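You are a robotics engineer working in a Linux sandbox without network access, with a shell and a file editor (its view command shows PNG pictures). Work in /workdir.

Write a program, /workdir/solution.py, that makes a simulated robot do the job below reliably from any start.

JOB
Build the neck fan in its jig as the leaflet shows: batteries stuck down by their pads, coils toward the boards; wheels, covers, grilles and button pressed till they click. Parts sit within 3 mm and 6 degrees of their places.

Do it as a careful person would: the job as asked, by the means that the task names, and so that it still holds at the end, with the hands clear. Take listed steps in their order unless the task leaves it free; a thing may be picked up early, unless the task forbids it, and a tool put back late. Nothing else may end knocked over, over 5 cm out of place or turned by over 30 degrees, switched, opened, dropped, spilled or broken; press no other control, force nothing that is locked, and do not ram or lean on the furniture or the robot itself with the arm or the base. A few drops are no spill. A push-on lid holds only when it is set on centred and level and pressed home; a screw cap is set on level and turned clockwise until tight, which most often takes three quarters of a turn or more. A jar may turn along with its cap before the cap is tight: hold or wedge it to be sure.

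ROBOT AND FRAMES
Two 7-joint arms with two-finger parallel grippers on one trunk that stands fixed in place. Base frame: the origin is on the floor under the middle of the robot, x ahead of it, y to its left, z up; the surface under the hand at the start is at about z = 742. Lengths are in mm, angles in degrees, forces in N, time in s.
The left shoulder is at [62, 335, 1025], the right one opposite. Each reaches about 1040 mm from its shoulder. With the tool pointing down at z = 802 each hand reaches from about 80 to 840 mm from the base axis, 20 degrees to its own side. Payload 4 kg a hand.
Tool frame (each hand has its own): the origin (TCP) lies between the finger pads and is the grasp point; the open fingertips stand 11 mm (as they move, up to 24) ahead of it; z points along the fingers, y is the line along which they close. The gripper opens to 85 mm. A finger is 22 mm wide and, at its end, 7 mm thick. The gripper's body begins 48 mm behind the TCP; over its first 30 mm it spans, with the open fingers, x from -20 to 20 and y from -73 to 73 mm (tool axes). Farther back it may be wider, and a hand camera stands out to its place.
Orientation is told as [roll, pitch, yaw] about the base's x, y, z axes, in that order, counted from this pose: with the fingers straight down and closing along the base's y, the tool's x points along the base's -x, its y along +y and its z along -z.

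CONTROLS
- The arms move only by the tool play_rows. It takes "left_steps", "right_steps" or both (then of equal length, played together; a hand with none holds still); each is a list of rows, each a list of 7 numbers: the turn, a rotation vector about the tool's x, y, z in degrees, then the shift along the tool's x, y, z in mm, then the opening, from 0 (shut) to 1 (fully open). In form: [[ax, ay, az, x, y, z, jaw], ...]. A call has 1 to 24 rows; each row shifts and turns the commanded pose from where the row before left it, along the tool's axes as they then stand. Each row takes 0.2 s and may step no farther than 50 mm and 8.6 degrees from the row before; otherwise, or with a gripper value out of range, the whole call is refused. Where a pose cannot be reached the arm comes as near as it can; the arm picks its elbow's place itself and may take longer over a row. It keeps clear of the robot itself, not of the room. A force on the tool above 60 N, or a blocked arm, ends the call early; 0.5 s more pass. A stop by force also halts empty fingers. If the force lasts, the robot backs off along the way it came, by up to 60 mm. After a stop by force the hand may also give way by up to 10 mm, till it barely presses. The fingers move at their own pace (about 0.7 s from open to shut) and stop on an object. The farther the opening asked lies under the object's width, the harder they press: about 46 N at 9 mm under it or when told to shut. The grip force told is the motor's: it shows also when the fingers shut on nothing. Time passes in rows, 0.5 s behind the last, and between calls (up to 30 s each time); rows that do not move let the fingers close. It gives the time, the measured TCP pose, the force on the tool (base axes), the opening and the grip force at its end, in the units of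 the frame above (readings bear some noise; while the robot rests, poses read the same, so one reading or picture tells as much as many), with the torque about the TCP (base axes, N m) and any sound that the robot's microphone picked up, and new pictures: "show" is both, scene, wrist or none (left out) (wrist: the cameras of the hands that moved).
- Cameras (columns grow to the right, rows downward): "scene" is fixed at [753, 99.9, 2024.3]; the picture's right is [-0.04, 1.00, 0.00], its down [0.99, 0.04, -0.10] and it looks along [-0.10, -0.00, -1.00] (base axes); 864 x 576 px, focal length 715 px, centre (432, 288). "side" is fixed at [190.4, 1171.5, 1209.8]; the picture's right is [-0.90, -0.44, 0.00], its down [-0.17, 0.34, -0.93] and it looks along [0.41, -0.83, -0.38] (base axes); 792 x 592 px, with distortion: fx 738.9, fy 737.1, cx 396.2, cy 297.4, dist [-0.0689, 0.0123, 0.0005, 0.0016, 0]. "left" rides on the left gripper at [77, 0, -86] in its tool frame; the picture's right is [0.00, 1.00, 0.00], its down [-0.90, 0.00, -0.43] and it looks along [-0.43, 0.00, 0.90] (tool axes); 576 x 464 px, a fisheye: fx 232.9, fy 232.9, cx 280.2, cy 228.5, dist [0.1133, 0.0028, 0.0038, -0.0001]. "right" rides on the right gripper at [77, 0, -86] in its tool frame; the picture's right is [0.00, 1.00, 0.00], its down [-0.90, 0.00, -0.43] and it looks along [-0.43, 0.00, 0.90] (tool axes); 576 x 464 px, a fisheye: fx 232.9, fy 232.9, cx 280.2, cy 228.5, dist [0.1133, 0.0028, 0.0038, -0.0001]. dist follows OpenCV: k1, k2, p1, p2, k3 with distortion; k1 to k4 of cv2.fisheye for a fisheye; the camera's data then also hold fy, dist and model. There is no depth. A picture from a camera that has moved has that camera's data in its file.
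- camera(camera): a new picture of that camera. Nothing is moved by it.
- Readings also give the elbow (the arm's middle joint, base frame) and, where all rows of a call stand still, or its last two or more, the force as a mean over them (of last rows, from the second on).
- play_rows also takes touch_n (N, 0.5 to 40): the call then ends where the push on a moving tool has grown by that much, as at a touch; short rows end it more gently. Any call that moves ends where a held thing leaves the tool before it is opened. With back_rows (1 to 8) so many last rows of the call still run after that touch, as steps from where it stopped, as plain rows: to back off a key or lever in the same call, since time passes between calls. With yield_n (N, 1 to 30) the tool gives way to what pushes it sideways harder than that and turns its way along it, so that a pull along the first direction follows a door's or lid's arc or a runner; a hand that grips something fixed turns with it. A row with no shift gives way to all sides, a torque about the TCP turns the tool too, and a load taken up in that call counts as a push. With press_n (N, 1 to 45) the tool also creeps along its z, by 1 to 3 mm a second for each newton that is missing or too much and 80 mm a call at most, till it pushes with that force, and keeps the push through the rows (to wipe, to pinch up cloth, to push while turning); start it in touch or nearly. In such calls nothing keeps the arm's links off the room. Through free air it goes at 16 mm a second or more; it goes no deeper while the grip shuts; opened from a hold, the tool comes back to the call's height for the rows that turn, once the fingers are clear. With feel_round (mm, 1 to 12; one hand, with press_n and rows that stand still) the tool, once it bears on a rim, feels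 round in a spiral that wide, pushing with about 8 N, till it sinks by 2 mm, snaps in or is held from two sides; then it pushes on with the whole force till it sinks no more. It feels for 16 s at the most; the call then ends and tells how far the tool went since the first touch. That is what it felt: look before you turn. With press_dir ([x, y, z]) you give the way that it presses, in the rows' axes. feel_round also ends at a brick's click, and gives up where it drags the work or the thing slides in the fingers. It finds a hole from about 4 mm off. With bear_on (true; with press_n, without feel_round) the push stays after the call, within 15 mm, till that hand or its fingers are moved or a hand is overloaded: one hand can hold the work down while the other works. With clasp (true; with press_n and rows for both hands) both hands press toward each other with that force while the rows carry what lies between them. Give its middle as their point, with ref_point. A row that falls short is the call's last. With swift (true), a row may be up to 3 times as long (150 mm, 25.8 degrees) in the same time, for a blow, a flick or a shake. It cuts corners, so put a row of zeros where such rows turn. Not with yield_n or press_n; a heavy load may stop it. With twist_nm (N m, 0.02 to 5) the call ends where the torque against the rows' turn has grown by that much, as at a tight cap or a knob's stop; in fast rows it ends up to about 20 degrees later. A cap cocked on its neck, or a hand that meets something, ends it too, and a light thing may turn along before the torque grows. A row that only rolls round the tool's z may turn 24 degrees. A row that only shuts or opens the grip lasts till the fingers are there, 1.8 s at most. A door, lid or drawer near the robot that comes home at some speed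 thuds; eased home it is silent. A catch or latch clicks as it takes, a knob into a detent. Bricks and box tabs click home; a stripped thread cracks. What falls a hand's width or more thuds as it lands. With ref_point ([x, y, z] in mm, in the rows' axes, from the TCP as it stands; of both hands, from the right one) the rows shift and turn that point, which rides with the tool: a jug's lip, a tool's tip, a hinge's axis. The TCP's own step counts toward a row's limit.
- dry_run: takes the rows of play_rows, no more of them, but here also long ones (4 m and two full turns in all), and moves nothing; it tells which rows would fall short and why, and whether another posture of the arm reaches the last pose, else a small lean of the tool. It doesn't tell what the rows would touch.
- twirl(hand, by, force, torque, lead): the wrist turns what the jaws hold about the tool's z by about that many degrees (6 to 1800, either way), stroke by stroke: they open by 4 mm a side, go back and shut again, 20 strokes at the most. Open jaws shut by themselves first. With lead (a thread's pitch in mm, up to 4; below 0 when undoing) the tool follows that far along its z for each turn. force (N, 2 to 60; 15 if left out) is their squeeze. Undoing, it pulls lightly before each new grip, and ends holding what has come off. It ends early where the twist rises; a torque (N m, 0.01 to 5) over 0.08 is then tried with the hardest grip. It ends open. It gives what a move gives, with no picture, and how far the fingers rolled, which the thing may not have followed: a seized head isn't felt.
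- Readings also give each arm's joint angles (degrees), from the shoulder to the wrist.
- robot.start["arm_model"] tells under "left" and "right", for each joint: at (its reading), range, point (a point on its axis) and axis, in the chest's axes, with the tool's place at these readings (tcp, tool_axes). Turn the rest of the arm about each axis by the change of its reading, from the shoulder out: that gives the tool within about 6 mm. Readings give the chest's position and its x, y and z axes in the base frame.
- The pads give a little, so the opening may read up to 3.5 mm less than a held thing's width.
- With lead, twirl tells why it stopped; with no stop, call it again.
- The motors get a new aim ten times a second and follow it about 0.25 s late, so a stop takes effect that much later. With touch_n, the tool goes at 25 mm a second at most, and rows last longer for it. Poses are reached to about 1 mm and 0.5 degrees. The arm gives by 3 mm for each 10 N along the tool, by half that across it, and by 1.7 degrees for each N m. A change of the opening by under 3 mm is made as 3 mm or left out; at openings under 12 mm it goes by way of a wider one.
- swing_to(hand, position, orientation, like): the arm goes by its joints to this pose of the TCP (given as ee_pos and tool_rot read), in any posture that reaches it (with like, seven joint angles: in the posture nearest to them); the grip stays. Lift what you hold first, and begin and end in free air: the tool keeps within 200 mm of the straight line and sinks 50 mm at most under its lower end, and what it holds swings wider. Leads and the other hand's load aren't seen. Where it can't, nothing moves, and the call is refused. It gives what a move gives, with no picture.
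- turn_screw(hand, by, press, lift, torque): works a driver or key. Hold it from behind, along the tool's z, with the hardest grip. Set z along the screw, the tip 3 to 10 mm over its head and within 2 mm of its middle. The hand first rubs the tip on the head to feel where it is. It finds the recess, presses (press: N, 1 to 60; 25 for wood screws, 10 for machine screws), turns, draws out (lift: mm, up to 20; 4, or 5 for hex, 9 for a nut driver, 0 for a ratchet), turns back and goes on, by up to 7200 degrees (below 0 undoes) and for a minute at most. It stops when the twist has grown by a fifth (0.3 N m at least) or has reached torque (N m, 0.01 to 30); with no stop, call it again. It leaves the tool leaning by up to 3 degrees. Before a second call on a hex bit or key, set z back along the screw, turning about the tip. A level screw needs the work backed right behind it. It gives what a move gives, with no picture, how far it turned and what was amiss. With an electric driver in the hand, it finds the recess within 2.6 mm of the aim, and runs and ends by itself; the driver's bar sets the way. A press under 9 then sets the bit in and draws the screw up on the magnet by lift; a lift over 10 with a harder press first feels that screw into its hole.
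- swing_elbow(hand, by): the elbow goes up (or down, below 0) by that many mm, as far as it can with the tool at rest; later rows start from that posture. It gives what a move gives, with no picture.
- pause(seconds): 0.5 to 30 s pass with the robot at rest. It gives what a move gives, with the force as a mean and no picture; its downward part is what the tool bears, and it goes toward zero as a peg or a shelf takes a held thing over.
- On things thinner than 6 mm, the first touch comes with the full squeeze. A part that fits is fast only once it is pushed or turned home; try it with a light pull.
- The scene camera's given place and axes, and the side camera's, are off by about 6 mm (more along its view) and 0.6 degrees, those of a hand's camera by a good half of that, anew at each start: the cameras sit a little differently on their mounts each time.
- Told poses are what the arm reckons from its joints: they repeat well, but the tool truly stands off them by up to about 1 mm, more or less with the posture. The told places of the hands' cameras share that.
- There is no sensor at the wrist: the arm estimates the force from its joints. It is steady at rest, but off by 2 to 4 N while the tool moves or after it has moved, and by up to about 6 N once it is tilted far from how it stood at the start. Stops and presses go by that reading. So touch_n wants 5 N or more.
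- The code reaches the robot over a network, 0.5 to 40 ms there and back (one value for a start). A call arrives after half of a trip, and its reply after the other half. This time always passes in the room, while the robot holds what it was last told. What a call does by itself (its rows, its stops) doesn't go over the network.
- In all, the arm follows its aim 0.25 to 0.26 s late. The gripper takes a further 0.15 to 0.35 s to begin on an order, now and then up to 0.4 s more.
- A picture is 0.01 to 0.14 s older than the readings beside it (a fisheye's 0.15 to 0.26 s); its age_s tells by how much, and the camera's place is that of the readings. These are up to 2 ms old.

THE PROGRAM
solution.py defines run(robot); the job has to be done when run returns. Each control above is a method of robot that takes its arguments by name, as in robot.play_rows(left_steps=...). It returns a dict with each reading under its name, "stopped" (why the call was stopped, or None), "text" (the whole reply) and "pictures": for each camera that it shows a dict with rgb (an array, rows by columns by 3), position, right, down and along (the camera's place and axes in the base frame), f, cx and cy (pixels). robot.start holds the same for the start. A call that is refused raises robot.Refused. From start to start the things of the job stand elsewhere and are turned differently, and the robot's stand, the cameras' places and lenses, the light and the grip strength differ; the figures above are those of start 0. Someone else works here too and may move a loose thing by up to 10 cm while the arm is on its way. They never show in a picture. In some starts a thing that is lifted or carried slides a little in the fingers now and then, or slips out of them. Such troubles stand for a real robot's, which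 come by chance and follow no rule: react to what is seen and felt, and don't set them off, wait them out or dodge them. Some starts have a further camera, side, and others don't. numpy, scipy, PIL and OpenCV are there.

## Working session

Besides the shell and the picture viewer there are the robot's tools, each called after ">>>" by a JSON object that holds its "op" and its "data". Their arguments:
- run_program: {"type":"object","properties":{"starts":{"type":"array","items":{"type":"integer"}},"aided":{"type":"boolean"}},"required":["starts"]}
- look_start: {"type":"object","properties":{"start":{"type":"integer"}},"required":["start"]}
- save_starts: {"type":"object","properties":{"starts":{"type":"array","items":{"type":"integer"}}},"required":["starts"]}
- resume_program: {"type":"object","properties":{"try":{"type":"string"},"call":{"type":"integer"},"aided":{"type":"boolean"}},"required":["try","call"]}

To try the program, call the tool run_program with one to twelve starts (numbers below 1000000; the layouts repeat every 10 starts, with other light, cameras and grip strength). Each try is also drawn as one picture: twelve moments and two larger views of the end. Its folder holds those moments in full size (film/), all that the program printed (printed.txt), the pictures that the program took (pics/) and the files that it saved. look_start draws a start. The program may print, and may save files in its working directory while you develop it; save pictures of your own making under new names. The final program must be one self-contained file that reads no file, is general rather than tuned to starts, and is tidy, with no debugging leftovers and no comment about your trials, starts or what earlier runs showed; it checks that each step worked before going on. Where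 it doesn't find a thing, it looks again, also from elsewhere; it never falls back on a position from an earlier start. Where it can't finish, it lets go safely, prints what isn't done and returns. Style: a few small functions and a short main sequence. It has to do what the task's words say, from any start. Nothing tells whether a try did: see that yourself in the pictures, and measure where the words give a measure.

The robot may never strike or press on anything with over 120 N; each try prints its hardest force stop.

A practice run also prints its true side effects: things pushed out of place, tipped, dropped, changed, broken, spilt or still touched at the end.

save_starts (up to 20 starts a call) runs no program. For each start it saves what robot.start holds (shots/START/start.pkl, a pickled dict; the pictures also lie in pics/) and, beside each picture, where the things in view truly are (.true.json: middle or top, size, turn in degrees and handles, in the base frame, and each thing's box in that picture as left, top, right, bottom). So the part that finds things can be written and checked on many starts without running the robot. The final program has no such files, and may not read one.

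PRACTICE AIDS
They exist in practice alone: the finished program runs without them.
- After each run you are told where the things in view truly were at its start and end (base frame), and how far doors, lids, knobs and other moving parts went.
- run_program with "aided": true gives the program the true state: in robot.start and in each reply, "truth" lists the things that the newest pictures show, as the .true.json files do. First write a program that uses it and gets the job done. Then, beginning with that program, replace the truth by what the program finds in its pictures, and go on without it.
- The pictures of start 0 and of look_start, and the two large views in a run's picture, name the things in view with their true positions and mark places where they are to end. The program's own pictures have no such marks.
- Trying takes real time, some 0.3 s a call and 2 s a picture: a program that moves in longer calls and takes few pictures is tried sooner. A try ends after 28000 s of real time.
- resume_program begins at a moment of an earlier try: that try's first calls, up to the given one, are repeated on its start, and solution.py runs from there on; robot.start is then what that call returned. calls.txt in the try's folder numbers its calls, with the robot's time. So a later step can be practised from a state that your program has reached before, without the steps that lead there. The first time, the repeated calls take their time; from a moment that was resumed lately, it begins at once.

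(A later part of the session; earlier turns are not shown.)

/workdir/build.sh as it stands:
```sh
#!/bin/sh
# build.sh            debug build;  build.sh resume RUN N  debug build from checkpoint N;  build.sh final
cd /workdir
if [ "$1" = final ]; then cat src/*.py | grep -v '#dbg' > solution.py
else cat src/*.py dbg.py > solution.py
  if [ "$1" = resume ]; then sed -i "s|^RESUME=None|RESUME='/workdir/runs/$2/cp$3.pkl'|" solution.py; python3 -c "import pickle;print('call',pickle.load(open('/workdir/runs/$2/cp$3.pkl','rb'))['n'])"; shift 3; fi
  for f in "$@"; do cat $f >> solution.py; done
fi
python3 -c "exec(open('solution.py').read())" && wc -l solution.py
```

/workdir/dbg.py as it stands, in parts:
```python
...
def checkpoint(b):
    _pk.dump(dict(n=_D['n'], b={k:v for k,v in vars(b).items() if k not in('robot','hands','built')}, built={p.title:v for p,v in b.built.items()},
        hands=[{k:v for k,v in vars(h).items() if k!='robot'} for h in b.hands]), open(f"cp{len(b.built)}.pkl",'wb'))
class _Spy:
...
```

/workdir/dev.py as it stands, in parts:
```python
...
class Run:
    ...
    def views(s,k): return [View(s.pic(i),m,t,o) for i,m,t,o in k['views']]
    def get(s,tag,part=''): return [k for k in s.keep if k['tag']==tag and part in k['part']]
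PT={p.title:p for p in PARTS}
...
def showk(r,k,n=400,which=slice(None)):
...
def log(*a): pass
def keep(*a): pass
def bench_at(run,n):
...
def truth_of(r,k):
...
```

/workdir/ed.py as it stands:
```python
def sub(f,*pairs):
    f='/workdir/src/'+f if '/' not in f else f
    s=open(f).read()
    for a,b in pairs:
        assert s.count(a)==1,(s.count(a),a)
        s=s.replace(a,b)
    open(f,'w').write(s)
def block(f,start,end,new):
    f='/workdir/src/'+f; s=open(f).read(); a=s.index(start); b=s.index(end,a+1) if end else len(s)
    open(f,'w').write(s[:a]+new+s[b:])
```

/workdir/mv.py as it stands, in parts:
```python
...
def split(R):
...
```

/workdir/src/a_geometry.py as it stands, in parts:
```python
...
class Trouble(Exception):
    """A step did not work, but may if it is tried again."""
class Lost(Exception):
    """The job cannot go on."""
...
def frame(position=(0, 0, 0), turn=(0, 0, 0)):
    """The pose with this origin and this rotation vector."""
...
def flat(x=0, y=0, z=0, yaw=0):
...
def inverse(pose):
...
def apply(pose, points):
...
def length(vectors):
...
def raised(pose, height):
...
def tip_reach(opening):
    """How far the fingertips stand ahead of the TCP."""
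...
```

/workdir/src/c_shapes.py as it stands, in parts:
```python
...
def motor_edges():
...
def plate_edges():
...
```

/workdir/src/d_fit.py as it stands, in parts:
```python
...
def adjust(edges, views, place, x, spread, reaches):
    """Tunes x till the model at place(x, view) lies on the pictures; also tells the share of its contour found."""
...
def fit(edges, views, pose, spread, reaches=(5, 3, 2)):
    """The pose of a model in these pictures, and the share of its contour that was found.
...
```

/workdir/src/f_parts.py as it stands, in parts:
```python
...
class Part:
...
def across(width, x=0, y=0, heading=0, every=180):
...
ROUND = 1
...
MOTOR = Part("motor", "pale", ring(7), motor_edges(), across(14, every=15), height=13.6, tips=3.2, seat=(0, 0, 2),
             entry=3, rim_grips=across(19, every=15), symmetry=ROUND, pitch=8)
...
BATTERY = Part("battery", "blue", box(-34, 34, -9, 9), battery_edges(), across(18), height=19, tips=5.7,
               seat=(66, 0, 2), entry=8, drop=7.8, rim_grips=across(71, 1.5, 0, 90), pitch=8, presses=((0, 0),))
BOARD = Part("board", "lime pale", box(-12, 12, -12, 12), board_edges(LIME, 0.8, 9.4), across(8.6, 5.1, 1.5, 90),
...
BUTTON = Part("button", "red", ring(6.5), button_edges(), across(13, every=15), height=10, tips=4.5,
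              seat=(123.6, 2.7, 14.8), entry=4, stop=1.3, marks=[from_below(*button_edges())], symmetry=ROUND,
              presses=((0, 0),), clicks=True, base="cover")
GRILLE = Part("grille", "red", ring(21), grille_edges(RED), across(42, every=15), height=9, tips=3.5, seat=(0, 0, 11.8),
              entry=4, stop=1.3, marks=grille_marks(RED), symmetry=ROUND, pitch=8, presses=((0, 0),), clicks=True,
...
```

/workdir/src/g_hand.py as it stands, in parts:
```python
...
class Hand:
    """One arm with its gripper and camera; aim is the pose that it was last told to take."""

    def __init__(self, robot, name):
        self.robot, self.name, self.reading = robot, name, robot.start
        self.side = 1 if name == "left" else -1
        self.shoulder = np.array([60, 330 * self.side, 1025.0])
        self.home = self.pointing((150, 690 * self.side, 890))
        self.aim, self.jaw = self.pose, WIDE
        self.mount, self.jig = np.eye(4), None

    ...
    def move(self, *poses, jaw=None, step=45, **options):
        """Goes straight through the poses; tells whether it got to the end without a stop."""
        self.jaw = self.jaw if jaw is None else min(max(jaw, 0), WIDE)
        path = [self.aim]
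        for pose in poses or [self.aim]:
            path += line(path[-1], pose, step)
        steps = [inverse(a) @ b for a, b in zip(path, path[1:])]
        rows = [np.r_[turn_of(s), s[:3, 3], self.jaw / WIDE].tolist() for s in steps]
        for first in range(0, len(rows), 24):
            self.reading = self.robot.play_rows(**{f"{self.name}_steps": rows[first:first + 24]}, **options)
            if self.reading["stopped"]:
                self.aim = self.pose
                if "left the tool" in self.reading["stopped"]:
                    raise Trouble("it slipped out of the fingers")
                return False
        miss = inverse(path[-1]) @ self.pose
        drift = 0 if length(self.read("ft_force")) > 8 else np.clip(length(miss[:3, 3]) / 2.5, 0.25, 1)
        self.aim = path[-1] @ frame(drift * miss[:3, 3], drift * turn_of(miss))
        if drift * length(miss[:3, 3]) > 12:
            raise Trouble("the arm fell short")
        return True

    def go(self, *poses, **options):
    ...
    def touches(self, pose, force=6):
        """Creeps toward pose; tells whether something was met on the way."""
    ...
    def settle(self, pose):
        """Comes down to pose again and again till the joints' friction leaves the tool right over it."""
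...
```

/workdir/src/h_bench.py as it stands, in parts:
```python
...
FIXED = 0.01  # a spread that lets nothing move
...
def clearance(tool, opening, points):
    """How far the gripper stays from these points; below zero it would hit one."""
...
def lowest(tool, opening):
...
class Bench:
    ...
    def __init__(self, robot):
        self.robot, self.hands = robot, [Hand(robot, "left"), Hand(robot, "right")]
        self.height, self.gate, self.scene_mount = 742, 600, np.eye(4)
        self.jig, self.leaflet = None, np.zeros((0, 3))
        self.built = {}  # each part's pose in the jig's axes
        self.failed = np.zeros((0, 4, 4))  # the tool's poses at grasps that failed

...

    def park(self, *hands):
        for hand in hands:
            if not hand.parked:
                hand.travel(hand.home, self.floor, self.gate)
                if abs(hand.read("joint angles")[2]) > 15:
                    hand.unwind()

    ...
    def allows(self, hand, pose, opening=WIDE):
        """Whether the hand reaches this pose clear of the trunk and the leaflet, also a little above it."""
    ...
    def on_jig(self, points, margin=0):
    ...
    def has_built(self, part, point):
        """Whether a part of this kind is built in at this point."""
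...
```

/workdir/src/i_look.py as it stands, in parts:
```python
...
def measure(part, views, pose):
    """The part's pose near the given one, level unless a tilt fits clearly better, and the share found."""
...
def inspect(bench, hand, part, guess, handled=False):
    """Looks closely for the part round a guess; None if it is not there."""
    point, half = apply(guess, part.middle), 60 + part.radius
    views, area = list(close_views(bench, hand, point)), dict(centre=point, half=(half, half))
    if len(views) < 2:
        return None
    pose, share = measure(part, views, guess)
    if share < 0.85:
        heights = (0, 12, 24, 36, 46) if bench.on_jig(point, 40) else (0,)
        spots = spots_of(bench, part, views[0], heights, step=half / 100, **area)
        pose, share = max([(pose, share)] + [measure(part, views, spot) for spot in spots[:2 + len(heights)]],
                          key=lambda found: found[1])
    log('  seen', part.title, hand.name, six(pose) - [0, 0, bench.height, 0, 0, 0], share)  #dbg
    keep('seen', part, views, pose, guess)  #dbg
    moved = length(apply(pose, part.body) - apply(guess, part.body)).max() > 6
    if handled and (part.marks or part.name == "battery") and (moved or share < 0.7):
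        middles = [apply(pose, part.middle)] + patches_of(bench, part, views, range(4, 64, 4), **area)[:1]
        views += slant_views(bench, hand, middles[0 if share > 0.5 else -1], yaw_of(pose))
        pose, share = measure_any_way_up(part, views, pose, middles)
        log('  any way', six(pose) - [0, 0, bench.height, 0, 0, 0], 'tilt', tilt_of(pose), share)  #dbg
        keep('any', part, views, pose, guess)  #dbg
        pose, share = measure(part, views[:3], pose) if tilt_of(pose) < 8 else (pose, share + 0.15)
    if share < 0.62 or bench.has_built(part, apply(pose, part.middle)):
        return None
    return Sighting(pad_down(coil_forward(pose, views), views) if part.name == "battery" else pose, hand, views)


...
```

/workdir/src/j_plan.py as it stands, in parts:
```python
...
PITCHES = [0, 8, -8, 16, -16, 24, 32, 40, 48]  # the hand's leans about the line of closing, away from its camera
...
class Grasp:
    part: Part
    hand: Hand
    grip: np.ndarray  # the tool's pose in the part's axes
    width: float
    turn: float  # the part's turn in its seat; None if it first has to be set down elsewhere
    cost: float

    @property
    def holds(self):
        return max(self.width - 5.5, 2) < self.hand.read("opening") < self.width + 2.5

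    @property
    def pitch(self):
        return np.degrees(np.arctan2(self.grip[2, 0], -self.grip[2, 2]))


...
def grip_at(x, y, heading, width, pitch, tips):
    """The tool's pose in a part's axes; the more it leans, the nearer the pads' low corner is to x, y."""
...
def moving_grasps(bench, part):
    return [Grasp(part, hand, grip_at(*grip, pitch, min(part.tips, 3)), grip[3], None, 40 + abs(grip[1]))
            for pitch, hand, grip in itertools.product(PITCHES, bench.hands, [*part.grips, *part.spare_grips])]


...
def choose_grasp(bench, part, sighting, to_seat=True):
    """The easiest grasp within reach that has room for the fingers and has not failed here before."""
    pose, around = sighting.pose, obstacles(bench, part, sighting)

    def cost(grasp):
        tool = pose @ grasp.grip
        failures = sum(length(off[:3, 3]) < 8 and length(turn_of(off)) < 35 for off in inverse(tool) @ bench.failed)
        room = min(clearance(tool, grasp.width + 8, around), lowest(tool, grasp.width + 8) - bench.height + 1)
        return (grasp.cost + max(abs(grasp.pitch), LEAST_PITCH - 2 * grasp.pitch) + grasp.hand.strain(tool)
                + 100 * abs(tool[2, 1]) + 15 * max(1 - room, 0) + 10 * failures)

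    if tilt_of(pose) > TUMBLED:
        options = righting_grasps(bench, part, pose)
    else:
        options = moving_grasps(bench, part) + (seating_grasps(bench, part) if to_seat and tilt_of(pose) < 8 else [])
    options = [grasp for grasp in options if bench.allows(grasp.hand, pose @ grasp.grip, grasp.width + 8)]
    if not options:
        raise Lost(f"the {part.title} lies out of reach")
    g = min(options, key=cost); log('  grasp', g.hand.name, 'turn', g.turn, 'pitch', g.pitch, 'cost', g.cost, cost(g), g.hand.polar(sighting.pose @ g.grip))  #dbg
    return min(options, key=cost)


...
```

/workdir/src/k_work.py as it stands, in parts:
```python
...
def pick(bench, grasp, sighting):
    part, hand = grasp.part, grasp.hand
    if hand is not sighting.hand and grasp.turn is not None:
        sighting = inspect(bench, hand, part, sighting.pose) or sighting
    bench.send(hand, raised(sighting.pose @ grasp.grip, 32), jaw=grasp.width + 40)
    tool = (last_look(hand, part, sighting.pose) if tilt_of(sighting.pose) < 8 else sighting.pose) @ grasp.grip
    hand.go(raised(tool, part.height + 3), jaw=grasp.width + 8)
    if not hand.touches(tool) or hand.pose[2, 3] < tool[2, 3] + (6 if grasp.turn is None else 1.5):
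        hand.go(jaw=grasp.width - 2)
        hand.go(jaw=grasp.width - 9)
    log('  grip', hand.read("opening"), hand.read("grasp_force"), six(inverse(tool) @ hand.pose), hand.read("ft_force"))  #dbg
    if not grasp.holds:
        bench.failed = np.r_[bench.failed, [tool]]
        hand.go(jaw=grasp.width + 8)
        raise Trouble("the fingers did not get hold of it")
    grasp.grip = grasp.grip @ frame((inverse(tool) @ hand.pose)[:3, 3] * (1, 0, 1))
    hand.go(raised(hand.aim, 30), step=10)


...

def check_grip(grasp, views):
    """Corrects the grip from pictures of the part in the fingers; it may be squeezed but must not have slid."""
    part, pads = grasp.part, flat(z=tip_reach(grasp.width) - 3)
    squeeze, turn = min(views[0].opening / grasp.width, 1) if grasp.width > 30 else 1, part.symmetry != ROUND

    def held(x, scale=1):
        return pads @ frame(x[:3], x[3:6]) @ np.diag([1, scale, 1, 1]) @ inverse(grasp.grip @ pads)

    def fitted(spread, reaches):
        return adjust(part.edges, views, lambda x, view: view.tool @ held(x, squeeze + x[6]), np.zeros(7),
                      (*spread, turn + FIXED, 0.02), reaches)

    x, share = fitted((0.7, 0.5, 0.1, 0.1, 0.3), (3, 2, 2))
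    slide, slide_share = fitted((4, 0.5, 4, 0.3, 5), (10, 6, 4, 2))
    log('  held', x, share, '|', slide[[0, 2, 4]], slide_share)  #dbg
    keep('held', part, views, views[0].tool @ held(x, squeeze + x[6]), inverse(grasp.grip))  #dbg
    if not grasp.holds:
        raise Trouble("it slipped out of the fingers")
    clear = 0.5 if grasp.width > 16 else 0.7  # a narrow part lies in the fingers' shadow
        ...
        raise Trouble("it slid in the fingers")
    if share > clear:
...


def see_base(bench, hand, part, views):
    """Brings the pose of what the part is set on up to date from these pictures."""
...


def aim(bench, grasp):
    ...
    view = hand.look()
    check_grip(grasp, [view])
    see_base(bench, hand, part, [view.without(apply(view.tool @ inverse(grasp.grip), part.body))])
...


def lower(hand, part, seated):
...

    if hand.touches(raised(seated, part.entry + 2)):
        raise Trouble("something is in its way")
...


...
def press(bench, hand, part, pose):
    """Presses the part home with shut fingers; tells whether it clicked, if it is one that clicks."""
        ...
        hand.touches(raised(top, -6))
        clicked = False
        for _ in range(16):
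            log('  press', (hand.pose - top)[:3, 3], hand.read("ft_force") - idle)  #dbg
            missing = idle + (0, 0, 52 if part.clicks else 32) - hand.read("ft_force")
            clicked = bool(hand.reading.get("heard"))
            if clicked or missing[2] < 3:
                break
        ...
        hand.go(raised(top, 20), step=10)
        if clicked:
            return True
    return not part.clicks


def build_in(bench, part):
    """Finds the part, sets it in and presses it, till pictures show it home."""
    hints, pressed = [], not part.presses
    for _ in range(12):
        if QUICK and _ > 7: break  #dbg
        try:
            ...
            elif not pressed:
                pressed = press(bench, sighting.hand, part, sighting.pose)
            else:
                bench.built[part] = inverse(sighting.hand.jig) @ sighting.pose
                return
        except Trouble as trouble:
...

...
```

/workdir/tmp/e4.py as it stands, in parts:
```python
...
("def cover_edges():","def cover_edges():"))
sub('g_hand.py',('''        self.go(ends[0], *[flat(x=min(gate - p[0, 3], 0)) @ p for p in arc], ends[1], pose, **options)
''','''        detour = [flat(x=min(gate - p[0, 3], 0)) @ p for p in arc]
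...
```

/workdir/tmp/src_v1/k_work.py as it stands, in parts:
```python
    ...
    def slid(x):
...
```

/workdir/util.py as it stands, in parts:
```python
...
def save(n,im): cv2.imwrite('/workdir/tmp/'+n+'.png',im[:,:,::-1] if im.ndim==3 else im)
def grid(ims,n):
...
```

View /workdir/tmp/t.png

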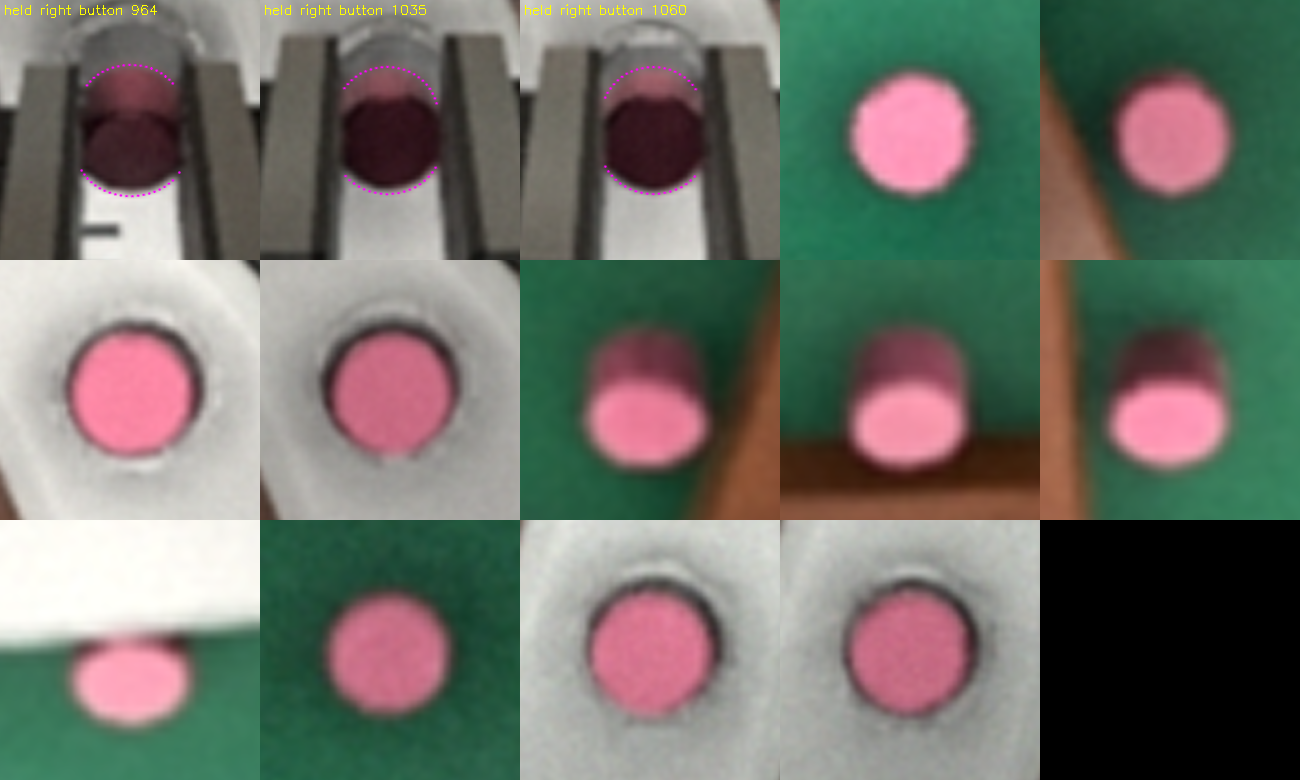

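```bash
cd /workdir && for a in "025_start20|right board" "025_start21|left board" "025_start21|neck band" "025_start23|left board" "025_start23|left shell"; do echo "-- $a"; python3 brief.py "${a%|*}" "${a#*|}" 30 'spots|seen| base|grasp'; done
python3 - <<'EOF'
from dev import *
ims=[]
for n,p in (('20','right board'),('21','left board'),('21','band'),('23','left board'),('23','motor'),('21','motor'),('21','wheel'),('23','right board')):
    r=Run('025_start'+n)
    for k in r.get('held',p): ims+=showk(r,k,260)
save('t',grid(ims,5))
EOF
```

```text
-- 025_start20|right board
[641] last look [0.16 -0.07 0.02 0 0 -0.26] 0.77
[644] true held control board [-4.13 0.32 22.01] 0
[645] grip 12.2 37.9 [-0.58 0 0.45 -0.2 -0.1 0.06] [-0.1 1.5 -0.5]
[649] set down [472. 68. 748.45 0 0. 44.01] [0.15 0.45 -0.5 ] [31.9 55. -23.2 76. 23.5 53.8 -16.2]
[674] last look [0.2 0.08 0.03 0 0 0.2 ] 0.67
[677] true held control board [-0.96 4.74 25.11] 0
[678] grip 8.4 27.6 [0.89 -0.11 0.2 -0.07 -0.2 -0.23] [-0.5 -0.7 0.5]
[682] held [1.62 0.13 0.01 0 -0.01 -0.72 0 0.21] 0.65 | [3.35 -2.57 -1.37] 0.64
[683] TROUBLE something is in its way
[686] set down [472.88 68.35 748.61 0 0 43.87] [0.46 -0.13 -0.22] [10.6 45. -30.2 105. 38.2 31.8 -17.9]
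[700] last look [0.21 -0.25 0.03 0 0. 0.15] 0.67
[704] grip 8.4 26.8 [0.29 0.38 0.35 -0.02 -0.1 0.15] [-0.3 -0.9 -0.1]
[708] held [0.45 -0.04 -0.01 0 -0.03 -0.51 0 0.21] 0.6 | [2.39 -3.02 -0.3 ] 0.61
[711] true held control board [-2.54 4.45 25.8 ] 0
[714] lower [0 0] True [0.16 -0.05 0.78] [-2. -0.6 2.2]
[725] CHECK right board [-0.69 0.12 0.28 0 -0.01 0.44] rise 0.28 [42.12 -72.37 10.5 0 0. 0.34]
-- 025_start21|left board
[692] last look [0.12 0.43 0.05 0 0 -0.01] 0.96
[695] true held charging board [-0.06 3.54 23.41] 0
[696] grip 5.6 39.8 [-0.04 -0.37 -0.41 -0.1 0 -0.12] [-1.3 1.8 1.3]
[700] held [0.91 0.28 0 0 0.01 0.11 0 0.14] 0.63 | [4. -4.99 1. ] 0.88
[700] TROUBLE it slid in the fingers
[702] true held charging board [-0.59 3.64 26.2 ] 0
[703] set down [657.94 428.4 745.01 0 0 30.99] [-0.1 -0.38 2.55] [-25.3 61.4 -35.7 66.9 35.4 62. 47. ]
[717] last look [0 -0.07 0.01 0 0 0.12] 0.97
[720] true held charging board [-1.24 4.12 24.2 ] 0
[721] grip 5.6 39.9 [0.24 -0.36 -0.49 0 -0.1 0.14] [-1. 0.9 1.3]
[725] held [-0.14 0.31 -0.01 0 -0.03 -0.36 0.01 0.14] 0.82 | [3.48 -4.88 0.71] 0.88
[730] lower [0 0] True [0.76 -0.71 -0.04] [-1.6 0.5 0.8]
[741] CHECK left board [-0.51 0.24 0.54 0 -0.01 -0.76] rise 0.54 [40.87 72.41 10.78 0 0 -0.89]
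-- 025_start21|neck band
[755] last look [0.08 0.74 -0.01 0 0 0.16] 1.0
[758] true held neck band [-6.72 20.78 22.89] 0
[759] grip 14.3 42.0 [0.04 0.01 -0.22 -0.11 0.4 0.02] [-0.3 1.2 0.5]
[764] held [-2. 0.73 0 -0.01 -0.18 3.52 -0.03 -0.13] 0.63 | [-4.74 5.93 2.07] 0.8
[764] TROUBLE it slid in the fingers
[768] set down [803.82 670.67 745.47 0 0 80.76] [-0.53 0.89 0.69] [-41.5 78.6 -30.7 29.9 7.6 50.9 46.5]
[782] last look [0.09 0.71 -0.05 0 0 0.11] 1.0
[785] true held neck band [2.15 21.48 27.71] 0
[786] grip 14.3 41.7 [0.22 -0.12 0.26 -0.08 0 -0.19] [-0.6 2.9 -1.1]
[791] held [-0.25 0.57 0 -0.02 0 1.79 0 -0.16] 0.83 | [-2.29 4.28 3.05] 0.88
[796] lower [0 0] True [0.26 -0.8 -0.41] [-0.1 1.7 -0.4]
[807] CHECK neck band [-0.03 -0.93 0.05 0 0 -0.68] rise 0.05 [69.47 -0.93 6.55 0 0 -0.68]
-- 025_start23|left board
[654] last look [-0.01 -0.18 0.04 0 0 0. ] 0.96
[657] true held charging board [-1.32 3.76 24.29] 0
[658] grip 5.6 36.8 [0. -0.3 -0.18 0.1 0 0 ] [-0.5 -1.9 2.8]
[662] held [-0.42 0.06 -0.01 0 -0.04 -0.36 0 0.13] 0.68 | [3.77 -5.19 0.9 ] 0.84
[662] TROUBLE it slid in the fingers
[665] set down [655.51 102.93 746.05 0 0 55.3 ] [0.02 -0.56 -0.16] [7.5 64.5 -33.3 57.8 32.7 65.9 -3.5]
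[679] last look [0.18 -0.08 0.03 0 0 0.02] 0.97
[683] grip 5.6 36.9 [0.45 0.14 0.01 0.1 -0.1 0.18] [0.5 -0.2 2.2]
[687] held [-0.03 0.12 -0.01 0 -0.04 -0.36 0 0.15] 0.68 | [1.79 -2.33 -0.66] 0.73
[691] lower [0 0] True [0.05 -0.53 0.12] [-1.2 -0.1 3.9]
[702] CHECK left board [0.01 0.19 0.32 0 0 0.23] rise 0.32 [40.93 72.22 10.34 0 0 0.16]
-- 025_start23|left shell
[136] last look [-0.25 0.17 -0.39 0 0 -0.01] 0.99
[138] grip 60.0 0.1 [0.46 0 -2.3 0.5 -0.2 -0.01] [-0.5 0.5 3.6]
[139] TROUBLE the fingers did not get hold of it
[152] last look [0.19 0.55 -0.21 0 0. -0.04] 1.0
[156] true held left bare shell [-8.76 -6.7 24.47] 0
[156] grip 49.6 23.9 [0.03 4.28 -4.44 -0.8 0 -0.03] [2.4 1.1 10.1]
[161] held [0.02 -0.39 0.06 0.04 0.12 0.82 -0.01 0.2 ] 0.9 | [0. 0.22 0.17] 0.9
[165] lower [0 0] True [0.05 0.17 0.21] [-0.6 -0.9 3.4]
[177] CHECK left shell [-0.6 0.3 0.5 0 -0.01 0.07] rise 0.52 [-83. 75.3 0.5 0 -0.01 0.07]
```

View /workdir/tmp/t.png

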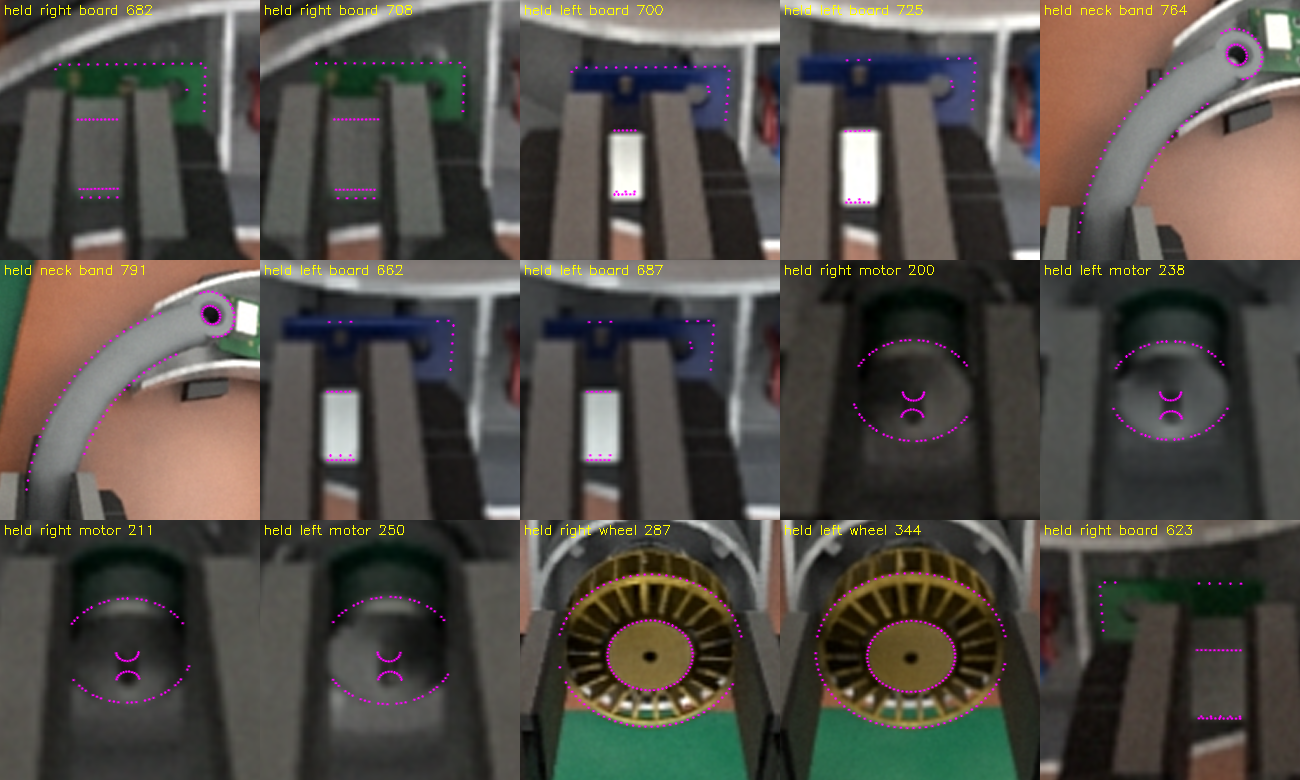

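```bash
cd /workdir && cp -r src tmp/src_v4 && grep -h SOUND runs/02*/out.txt | sed 's/.*SOUND//' | sort | uniq -c; grep -h STOP runs/02*/out.txt | sed 's/.*STOP//; s/[0-9]\+/N/g' | sort | uniq -c | cut -c1-220
cat > tmp/h1.py <<'EOF'
import sys; sys.path.insert(0,'/workdir')
from dev import *
from multiprocessing import Pool
def one(n):
    r=Run(n); out=[]
    for k in r.get('held'):
        p=PT[k['part']]; v=r.views(k)[-1]; grip=inverse(k['extra']); w=p.grips[0][3]
        pads=flat(z=tip_reach(w)-3); sq=min(v.opening/w,1) if w>30 else 1; turn=p.symmetry!=ROUND
        held=lambda x,s=1: pads@frame(x[:3],x[3:6])@np.diag([1,s,1,1])@inverse(grip@pads)
        f=lambda sp,re: adjust(p.edges,[v],lambda x,view:view.tool@held(x,sq+x[6]),np.zeros(7),(*sp,0.02),re)
        a,sa=f((.7,.5,.1,.1,.3,turn+FIXED),(3,2,2)); b,sb=f((3,.5,.1,.3,5,3*turn+FIXED),(10,6,4,2))
        t=truth_of(r,k); e=None
        if t: e=(inverse(v.tool)[:3,:3]@(np.array(t['centre'])-apply(v.tool@k['extra'],np.r_[p.middle[:2],p.height/2]))),t['tilt']
        out.append((p.name,n[:3]+n[9:],k['n'],a[[0,1,4,5]],round(sa,2),b[[0,1,4,5]],round(sb,2),e))
    return out
R=sum(Pool(4).map(one,[d.split('/')[-1] for d in sorted(glob.glob('/workdir/runs/02[1345]_*'))]),[])
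print(len(R))
for x in sorted(R,key=lambda x:x[0]):
    if abs(x[3][0])>1.2 or x[6]>x[4]+.08: print(*x)
EOF
python3 tmp/h1.py
```

```text
     39  ['heard: snap'] [('heard', 'snap')]
      1  ['heard: thud'] [('heard', 'thud')]
      3  ['heard: thud, thud'] [('heard', 'thud, thud')]
      1  stopped in row N (left hand): the arm was blocked (hand on something outside); the commanded pose is now the measured one
      8  stopped in row N (left hand): the held thing left the tool; the commanded pose is now the measured one
      1  stopped in row N (right hand): the arm was blocked (forearm on something outside); the commanded pose is now the measured one
      1  stopped in row N (right hand): the arm was blocked (hand on something outside); the commanded pose is now the measured one
      4  stopped in row N (right hand): the held thing left the tool; the commanded pose is now the measured one
206
battery 0215 555 [ 1.54 -0.27 -0.12 -0.07] 0.97 [ 0.64 -0.17 -2.62 -0.32] 1.0 (array([  0.73, -74.56,  -3.8 ]), 1)
battery 0215 585 [ 1.81 -0.15 -0.14 -0.05] 0.99 [ 0.68 -0.12 -3.46 -0.18] 1.0 (array([  0.31, -74.63,  -2.5 ]), 1)
battery 0215 711 [ 1.61 -0.16 -0.13 -0.08] 1.0 [ 0.37 -0.1  -3.95 -0.26] 1.0 (array([ 0.99, 75.11, -4.82]), 0)
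battery 02411 1793 [ 1.28  0.41 -0.2   1.03] 0.92 [ 1.29  0.28 -0.34  1.35] 0.95 (array([-1.27,  0.17,  1.57]), 30)
battery 02411 1849 [ 1.2   0.58 -0.1   0.84] 0.83 [1.35 0.48 0.09 1.12] 0.87 (array([-0.36,  0.24,  0.4 ]), 30)
battery 02523 568 [ 1.38  0.67 -0.12 -0.06] 0.84 [ 0.48  0.67 -2.52 -0.11] 0.88 (array([ 1.17, -0.34,  3.74]), 1)
board 02113 692 [ 1.93  0.1  -0.03  0.15] 0.7 [ 2.11  0.06 -4.51 -0.36] 0.71 (array([101.29,   0.61,  -4.77]), 0)
board 02118 702 [ 1.35  0.24 -0.04  0.17] 0.72 [ 1.46  0.19 -5.06  0.55] 0.75 (array([-40.24,  -0.05,  -5.38]), 0)
board 02520 682 [ 1.62  0.13 -0.01 -0.72] 0.65 [ 1.81  0.16 -2.04 -1.04] 0.62 (array([ 0.85, -0.17,  1.11]), 1)
board 02521 700 [0.91 0.28 0.01 0.11] 0.63 [0.98 0.26 2.62 0.21] 0.8 (array([ 1.2 , -0.05,  0.36]), 0)
button 0215 1175 [ 0.71 -0.32 -0.01 -0.  ] 0.52 [ 1.28 -0.37 -9.77 -0.  ] 0.64 None
button 02521 964 [ 0.32  0.26 -0.01 -0.  ] 0.6 [  0.77   0.37 -11.37  -0.  ] 0.79 None
button 02521 1035 [ 0.12 -0.14 -0.03  0.  ] 0.66 [ 1.19 -0.02 -7.33  0.  ] 0.79 None
button 02521 1060 [ 0.55  0.37 -0.04 -0.  ] 0.86 [ 1.59  0.4  -7.27  0.  ] 0.95 None
cover 0215 964 [ 2.5  -0.14 -0.05 -0.99] 0.73 [ 2.56 -0.1  -0.   -1.07] 0.74 (array([ -5.49, -74.31,  -6.43]), 0)
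cover 0215 1074 [-2.47 -0.32 -0.01  0.07] 0.95 [-2.55 -0.32 -0.1   0.04] 0.95 (array([-3.84, 75.57, -4.22]), 1)
motor 02116 241 [ 1.96  0.03 -0.04 -0.  ] 0.17 [-8.08  0.03  6.14 -0.  ] 0.39 (array([ -1.4 , -74.4 ,  -5.88]), 0)
motor 0215 272 [-0.98 -0.03  0.   -0.  ] 0.19 [-3.4  -0.1  -6.47 -0.  ] 0.33 (array([-0.79, 74.6 , -6.34]), 0)
neck band 02521 764 [-2.    0.73 -0.18  3.52] 0.63 [-0.23  0.96 -3.61  4.51] 0.73 (array([-0.31, -0.13,  0.9 ]), 5)
window plate 02111 440 [ 0.12  0.21 -0.21  0.35] 0.81 [ 0.05  0.24 -2.51 -0.12] 0.9 (array([45.8 , 79.26, -6.29]), 0)
window plate 02521 435 [ 0.39  0.29 -0.17 -0.23] 0.71 [ 0.37  0.32 -0.7  -8.59] 0.81 (array([0.25, 0.45, 1.03]), 0)
window plate 02522 422 [ 0.35  0.29 -0.09  0.14] 0.77 [ 0.35  0.32 -0.28  9.71] 0.87 (array([ 0.07, -0.31,  0.85]), 0)
```

```bash
cd /workdir && python3 - <<'EOF'
from ed import *
block('k_work.py','def check_grip','def see_base','''def check_grip(grasp, view):
    """Corrects the grip from a picture of the part in the fingers; it may be squeezed but must not have slid."""
    part, pads = grasp.part, flat(z=tip_reach(grasp.width) - 3)
    squeeze = min(view.opening / grasp.width, 1) if grasp.width > 30 else 1
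    turns = (0.1, 3, 3) if part.radius > 30 else (0.1, 0.3, FIXED if part.symmetry == ROUND else 1)

    def held(x, scale=1):
        return pads @ frame(x[:3], x[3:6]) @ np.diag([1, scale, 1, 1]) @ inverse(grasp.grip @ pads)

    def fitted(slide, reaches):
        return adjust(part.edges, [view], lambda x, view: view.tool @ held(x, squeeze + x[6]), np.zeros(7),
                      (slide, 0.5, 0.1, *turns, 0.02), reaches)

    near, far = fitted(0.7, (4, 3, 2)), fitted(3, (10, 6, 4, 2))
    x, share = far if far[1] > near[1] + 0.1 else near
    log('  held', x, share)  #dbg
    keep('held', part, [view], view.tool @ held(x, squeeze + x[6]), inverse(grasp.grip))  #dbg
    if not grasp.holds:
        raise Trouble("it slipped out of the fingers")
    if share > (0.5 if grasp.width > 14.5 else 0.7):  # a narrow part lies in the fingers' shadow
        if abs(x[0]) > 1.6:
            raise Trouble("it slid in the fingers")
        grasp.grip = inverse(held(x))


''')
sub('k_work.py',('check_grip(grasp, [view])','check_grip(grasp, view)'),
 ('if hand.touches(raised(seated, part.entry + 2)):','if hand.touches(raised(seated, part.entry + 2), force=10):'))
EOF
cat > tmp/h1.py <<'EOF'
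import sys; sys.path.insert(0,'/workdir')
import dev; from dev import *
from multiprocessing import Pool
def one(n):
    r=Run(n); out=[]
    for k in r.get('held'):
        p=PT[k['part']]; v=r.views(k)[-1]; L=[]; dev.log=lambda *a:L.append(a)
        try: check_grip(SimpleNamespace(part=p,grip=inverse(k['extra']),width=p.grips[0][3],holds=True),v); t=''
        except Trouble: t='SLID'
        out.append((p.name,n[:3]+n[9:],k['n'],L[0][1][[0,1,4,5]],round(L[0][2],2),t))
    return out
R=sum(Pool(4).map(one,[d.split('/')[-1] for d in sorted(glob.glob('/workdir/runs/02[1345]_*'))]),[])
for x in sorted(R,key=lambda x:x[0]):
    if abs(x[3][0])>1.2 or abs(x[3][2])>2 or abs(x[3][3])>2: print(*x)
EOF
python3 tmp/h1.py; nproc
```

```text
battery 0215 555 [ 0.39 -0.17 -3.23 -0.33] 1.0 
battery 0215 585 [ 0.49 -0.12 -3.96 -0.17] 1.0 
battery 0215 615 [ 0.34 -0.16 -2.46 -0.3 ] 1.0 
battery 0215 711 [ 0.41 -0.1  -3.78 -0.25] 1.0 
battery 02411 1793 [ 0.43  0.31 -2.05  1.27] 0.91 
battery 02523 568 [ 0.31  0.65 -2.9  -0.06] 0.86 
board 02113 692 [ 1.93  0.1  -0.03  0.15] 0.7 SLID
board 02118 702 [ 1.35  0.24 -0.04  0.17] 0.71 
board 02520 682 [ 1.61  0.13 -0.01 -0.73] 0.65 
cover 0215 964 [ 2.5  -0.12 -0.14 -1.01] 0.73 SLID
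cover 0215 1074 [-2.47 -0.33 -0.02  0.07] 0.96 SLID
motor 02116 241 [-8.21 -0.68  0.04 -0.  ] 0.4 
motor 0215 272 [-3.12 -0.15 -0.02 -0.  ] 0.34 
neck band 02411 2545 [-0.13  0.14  0.76 -2.18] 0.71 
neck band 02414 1361 [-0.06  0.39  1.28  2.08] 0.71 
neck band 02521 764 [-0.19  0.9  -3.33  4.77] 0.77 
neck band 02521 791 [0.23 0.48 0.46 2.55] 0.84 
neck band 02522 839 [ 0.02 -0.85  1.36 -2.82] 0.69 
2
```

```bash
cd /workdir && python3 - <<'EOF'
from ed import *
sub('j_plan.py',
('''    cost: float

''','''    cost: float
    play: float = 8  # how much wider than the part the fingers come down

    @property
    def opening(self):
        return self.width + self.play

'''),
('''    return [Grasp(part, hand, grip_at(*grip, pitch, min(part.tips, 3)), grip[3], None, 40 + abs(grip[1]))
            for pitch, hand, grip in itertools.product(PITCHES, bench.hands, [*part.grips, *part.spare_grips])]
''','''    """The grasps that will do to move the part about; one that is askew turns it as the fingers close."""
    grips, skews = [*part.grips, *part.spare_grips], (0,) if len(part.grips) > 20 else (0, 20, -20)
    return [Grasp(part, hand, grip_at(x, y, heading + skew, width, pitch, min(part.tips, 3)), width, None,
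                  40 + abs(y) + 2 * abs(skew), 8 + 0.6 * abs(skew))
            for pitch, hand, skew, (x, y, heading, width) in itertools.product(PITCHES, bench.hands, skews, grips)]
'''),
('''        room = min(clearance(tool, grasp.width + 8, around), lowest(tool, grasp.width + 8) - bench.height + 1)
''','''        room = min(clearance(tool, grasp.opening, around), lowest(tool, grasp.opening) - bench.height + 1)
'''),
('''    options = [grasp for grasp in options if bench.allows(grasp.hand, pose @ grasp.grip, grasp.width + 8)]
''','''    options = [grasp for grasp in options if bench.allows(grasp.hand, pose @ grasp.grip, grasp.opening)]
    options += [replace(grasp, play=grasp.play - 4.5, cost=grasp.cost + 10) for grasp in options]
'''))
EOF
cat > tmp/reach.py <<'EOF'
import sys; sys.path.insert(0,'/workdir')
import dev; from dev import *
rng=np.random.default_rng(0); ims=[]
b=bench_at('025_start20',0)
for t in sys.argv[1].split(','):
    p=PT[t]; G=moving_grasps(b,p); im=np.full((330,760,3),255,np.uint8)
    for q in b.leaflet: cv2.circle(im,(int(400-q[1]/2),int(520-q[0]/2)),1,(150,150,150))
    for x in range(280,1001,40):
        for y in range(-640,781,50):
            if x>b.leaflet[:,0].min()-p.radius and b.leaflet[:,1].min()-p.radius<y<b.leaflet[:,1].max()+p.radius: continue
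            ok=np.mean([any(b.allows(g.hand,P@g.grip,g.opening) for g in G) for P in [flat(x,y,b.height,a+rng.uniform(0,45))@frame(-p.middle*[1,1,0]) for a in range(0,180,45)]])
            cv2.circle(im,(int(400-y/2),int(520-x/2)),7,(0,200,0) if ok==1 else (255,int(255*ok),0),-1)
    for x in (400,600,800,1000): cv2.putText(im,str(x),(725,525-x//2),0,.4,(0,0,0))
    for y in range(-600,800,200): cv2.putText(im,str(y),(385-y//2,325),0,.4,(0,0,0))
    cv2.putText(im,t,(250,40),0,.6,(0,0,0)); ims.append(im)
save('t',grid(ims,2))
EOF
time python3 tmp/reach.py 'left board,right battery,neck band,left wheel'
```

```text
real	0m8.049s
user	0m8.205s
sys	0m0.044s
```

View /workdir/tmp/t.png

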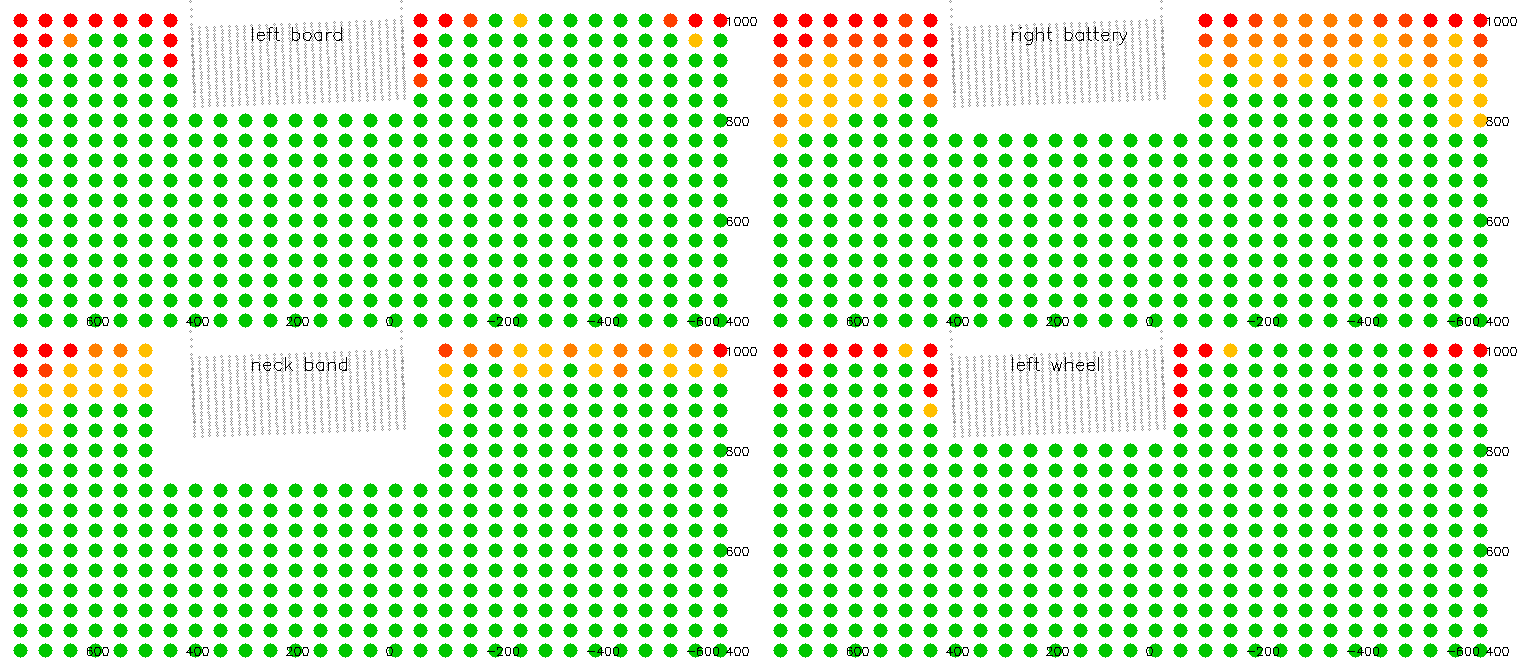

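```bash
cd /workdir && python3 - <<'EOF'
from ed import *
sub('j_plan.py',('40 + abs(y) + 2 * abs(skew), 8 + 0.6 * abs(skew))','40 + abs(y) + width / 3 + 2 * abs(skew), 8 + 0.6 * abs(skew))'))
sub('f_parts.py',('''drop=7.8, rim_grips=across(71, 1.5, 0, 90), pitch=8, presses=((0, 0),))''','''drop=7.8, spare_grips=across(71, 1.5, 0, 90),
               rim_grips=across(71, 1.5, 0, 90), pitch=8, presses=((0, 0),))'''))
sub('k_work.py',('''    hand.go(raised(tool, part.height + 3), jaw=grasp.width + 8)
    if not hand.touches(tool) or hand.pose[2, 3] < tool[2, 3] + (6 if grasp.turn is None else 1.5):
''','''    hand.go(raised(tool, part.height + 6), jaw=grasp.opening)
    hand.settle(raised(tool, part.height + 3))
    if not hand.touches(tool) or hand.pose[2, 3] < tool[2, 3] + (part.height / 1.7 if grasp.turn is None else 1.5):
'''),('''        hand.go(jaw=grasp.width + 8)
        raise''','''        hand.go(jaw=grasp.opening)
        raise'''),
('''        clicked = False
        for _ in range(16):''','''        for _ in range(16):'''),
('''            clicked = bool(hand.reading.get("heard"))
            if clicked or missing[2] < 3:''','''            if bench.clicked or missing[2] < 3:'''),
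('''        if clicked:
            return True''','''        if bench.clicked:
            return True'''),
('''    hints, pressed = [], not part.presses
''','''    hints, pressed = [], not part.presses
    bench.sounds.clear()
'''),
('''                pressed = press(bench, sighting.hand, part, sighting.pose)
''','''                pressed = press(bench, sighting.hand, part, sighting.pose)
                if part is BUTTON and not pressed:  # it looks the same upside down, but then does not click
                    hints = [sighting.pose @ BUTTON_OVER]
'''))
sub('f_parts.py',('''GRILLE = Part(''','''BUTTON_OVER = frame((0, 0, BUTTON.height), (180, 0, 0))
GRILLE = Part('''))
sub('g_hand.py',('''    def __init__(self, robot, name):
        self.robot, self.name, self.reading = robot, name, robot.start
''','''    def __init__(self, robot, name, sounds):
        self.robot, self.name, self.sounds, self.reading = robot, name, sounds, robot.start
'''),('''            if self.reading["stopped"]:
''','''            self.sounds.append(self.reading.get("heard") or "")
            if self.reading["stopped"]:
'''))
sub('h_bench.py',('''        self.robot, self.hands = robot, [Hand(robot, "left"), Hand(robot, "right")]
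''','''        self.robot, self.sounds = robot, []
        self.hands = [Hand(robot, name, self.sounds) for name in ("left", "right")]
'''),('''    def park(self''','''    @property
    def clicked(self):
        return any("snap" in sound or "click" in sound for sound in self.sounds)

    def park(self'''))
sub('i_look.py',('''        log('  any way',''','''        if part is BUTTON and pose[:3, 2] @ guess[:3, 2] < 0:
            pose = pose @ BUTTON_OVER
        log('  any way','''))
sub('/workdir/dbg.py',("if k not in('robot','hands','built')","if k not in('robot','hands','built','sounds')"),("if k!='robot'","if k not in('robot','sounds')"))
EOF
cat > tmp/junk.py <<'EOF'
import sys; sys.path.insert(0,'/workdir')
import dev; from dev import *
import collections
def models():
    L,R,S=motor_edges()
    yield 'now',[L,R,S]
    yield 'shaft2',[L,R,S,S]
    yield 'shaft2R2',[L,R,R,S,S]
out=collections.defaultdict(list)
for n in sorted(glob.glob('/workdir/runs/02[15]_*')):
    r=Run(n.split('/')[-1]); b=bench_at(n.split('/')[-1],0)
    cases=[]
    for k in r.get('seen','motor'):
        t=truth_of(r,k)
        if t and length((t['centre']-k['pose'][:3,3])[:2])<3 and t['tilt']<5: cases.append(('seat' if b.on_jig(k['pose'][:3,3]) else 'mat',r.views(k),k['pose']))
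    for k in r.get('seen','plate')[:2]: cases.append(('knob',r.views(k),k['pose']))
    for k in r.get('seen','motor')[1:2]:
        for s in (-1,1): cases.append(('bolt',r.views(k),b.jig@flat(-120,-112,-6*(s>0))))
    for c,V,P in cases:
        for m,e in models(): out[m,c].append(measure(replace(MOTOR,edges=e),V,P)[1])
for k,v in sorted(out.items()): print(k,len(v),np.percentile(v,[0,50,100]))
EOF
python3 tmp/junk.py
```

```text
('now', 'bolt') 20 [0.31 0.34 0.42]
('now', 'knob') 18 [0.56 0.67 0.79]
('now', 'mat') 23 [0.89 0.95 0.99]
('now', 'seat') 21 [0.79 0.83 0.91]
('shaft2', 'bolt') 20 [0.24 0.29 0.45]
('shaft2', 'knob') 18 [0.59 0.68 0.79]
('shaft2', 'mat') 23 [0.86 0.95 1.  ]
('shaft2', 'seat') 21 [0.8  0.85 0.92]
('shaft2R2', 'bolt') 20 [0.22 0.26 0.39]
('shaft2R2', 'knob') 18 [0.5  0.62 0.73]
('shaft2R2', 'mat') 23 [0.87 0.94 1.  ]
('shaft2R2', 'seat') 21 [0.73 0.77 0.88]
```

```bash
cd /workdir && sed -i "s|        for m,e in models().*|        P=measure(MOTOR,V,P)[0]; out[c].append(fit(plate_edges()[0],V,P,(1,1,2,1,1,FIXED))[1])|" tmp/junk.py && python3 tmp/junk.py
```

```text
bolt 20 [0.04 0.14 0.3 ]
knob 18 [0.51 1.   1.  ]
mat 23 [0.   0.   0.05]
seat 21 [0.07 0.31 0.4 ]
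```

```bash
cd /workdir && python3 - <<'EOF'
from ed import *
sub('i_look.py',('''    if share < 0.62 or bench.has_built(part, apply(pose, part.middle)):
''','''    knob = part.name == "motor" and fit(plate_edges()[0], views, pose, (1, 1, 2, 1, 1, FIXED))[1] > 0.6
    if share < 0.62 or knob or bench.has_built(part, apply(pose, part.middle)):
'''))
EOF
cat > tmp/x5.py <<'EOF'
_lo=lower; _done=set()
def lower(hand,part,seated):
    if part.title in _done: return _lo(hand,part,seated)
    _done.add(part.title); d=hand.jig[:3,:3]@((-6,1,0) if part.side=='right' else (5,-2,0))
    hand.go(frame(d)@raised(seated,14))
_bi=build_in
def build_in(bench,part):
    if part.name!='battery': raise Lost('test over')
    try: _bi(bench,part)
    except Lost as e: log('  LOST',e)
EOF
./build.sh resume 012_start10 8 tmp/x5.py
```

```text
call 478
1418 solution.py
```

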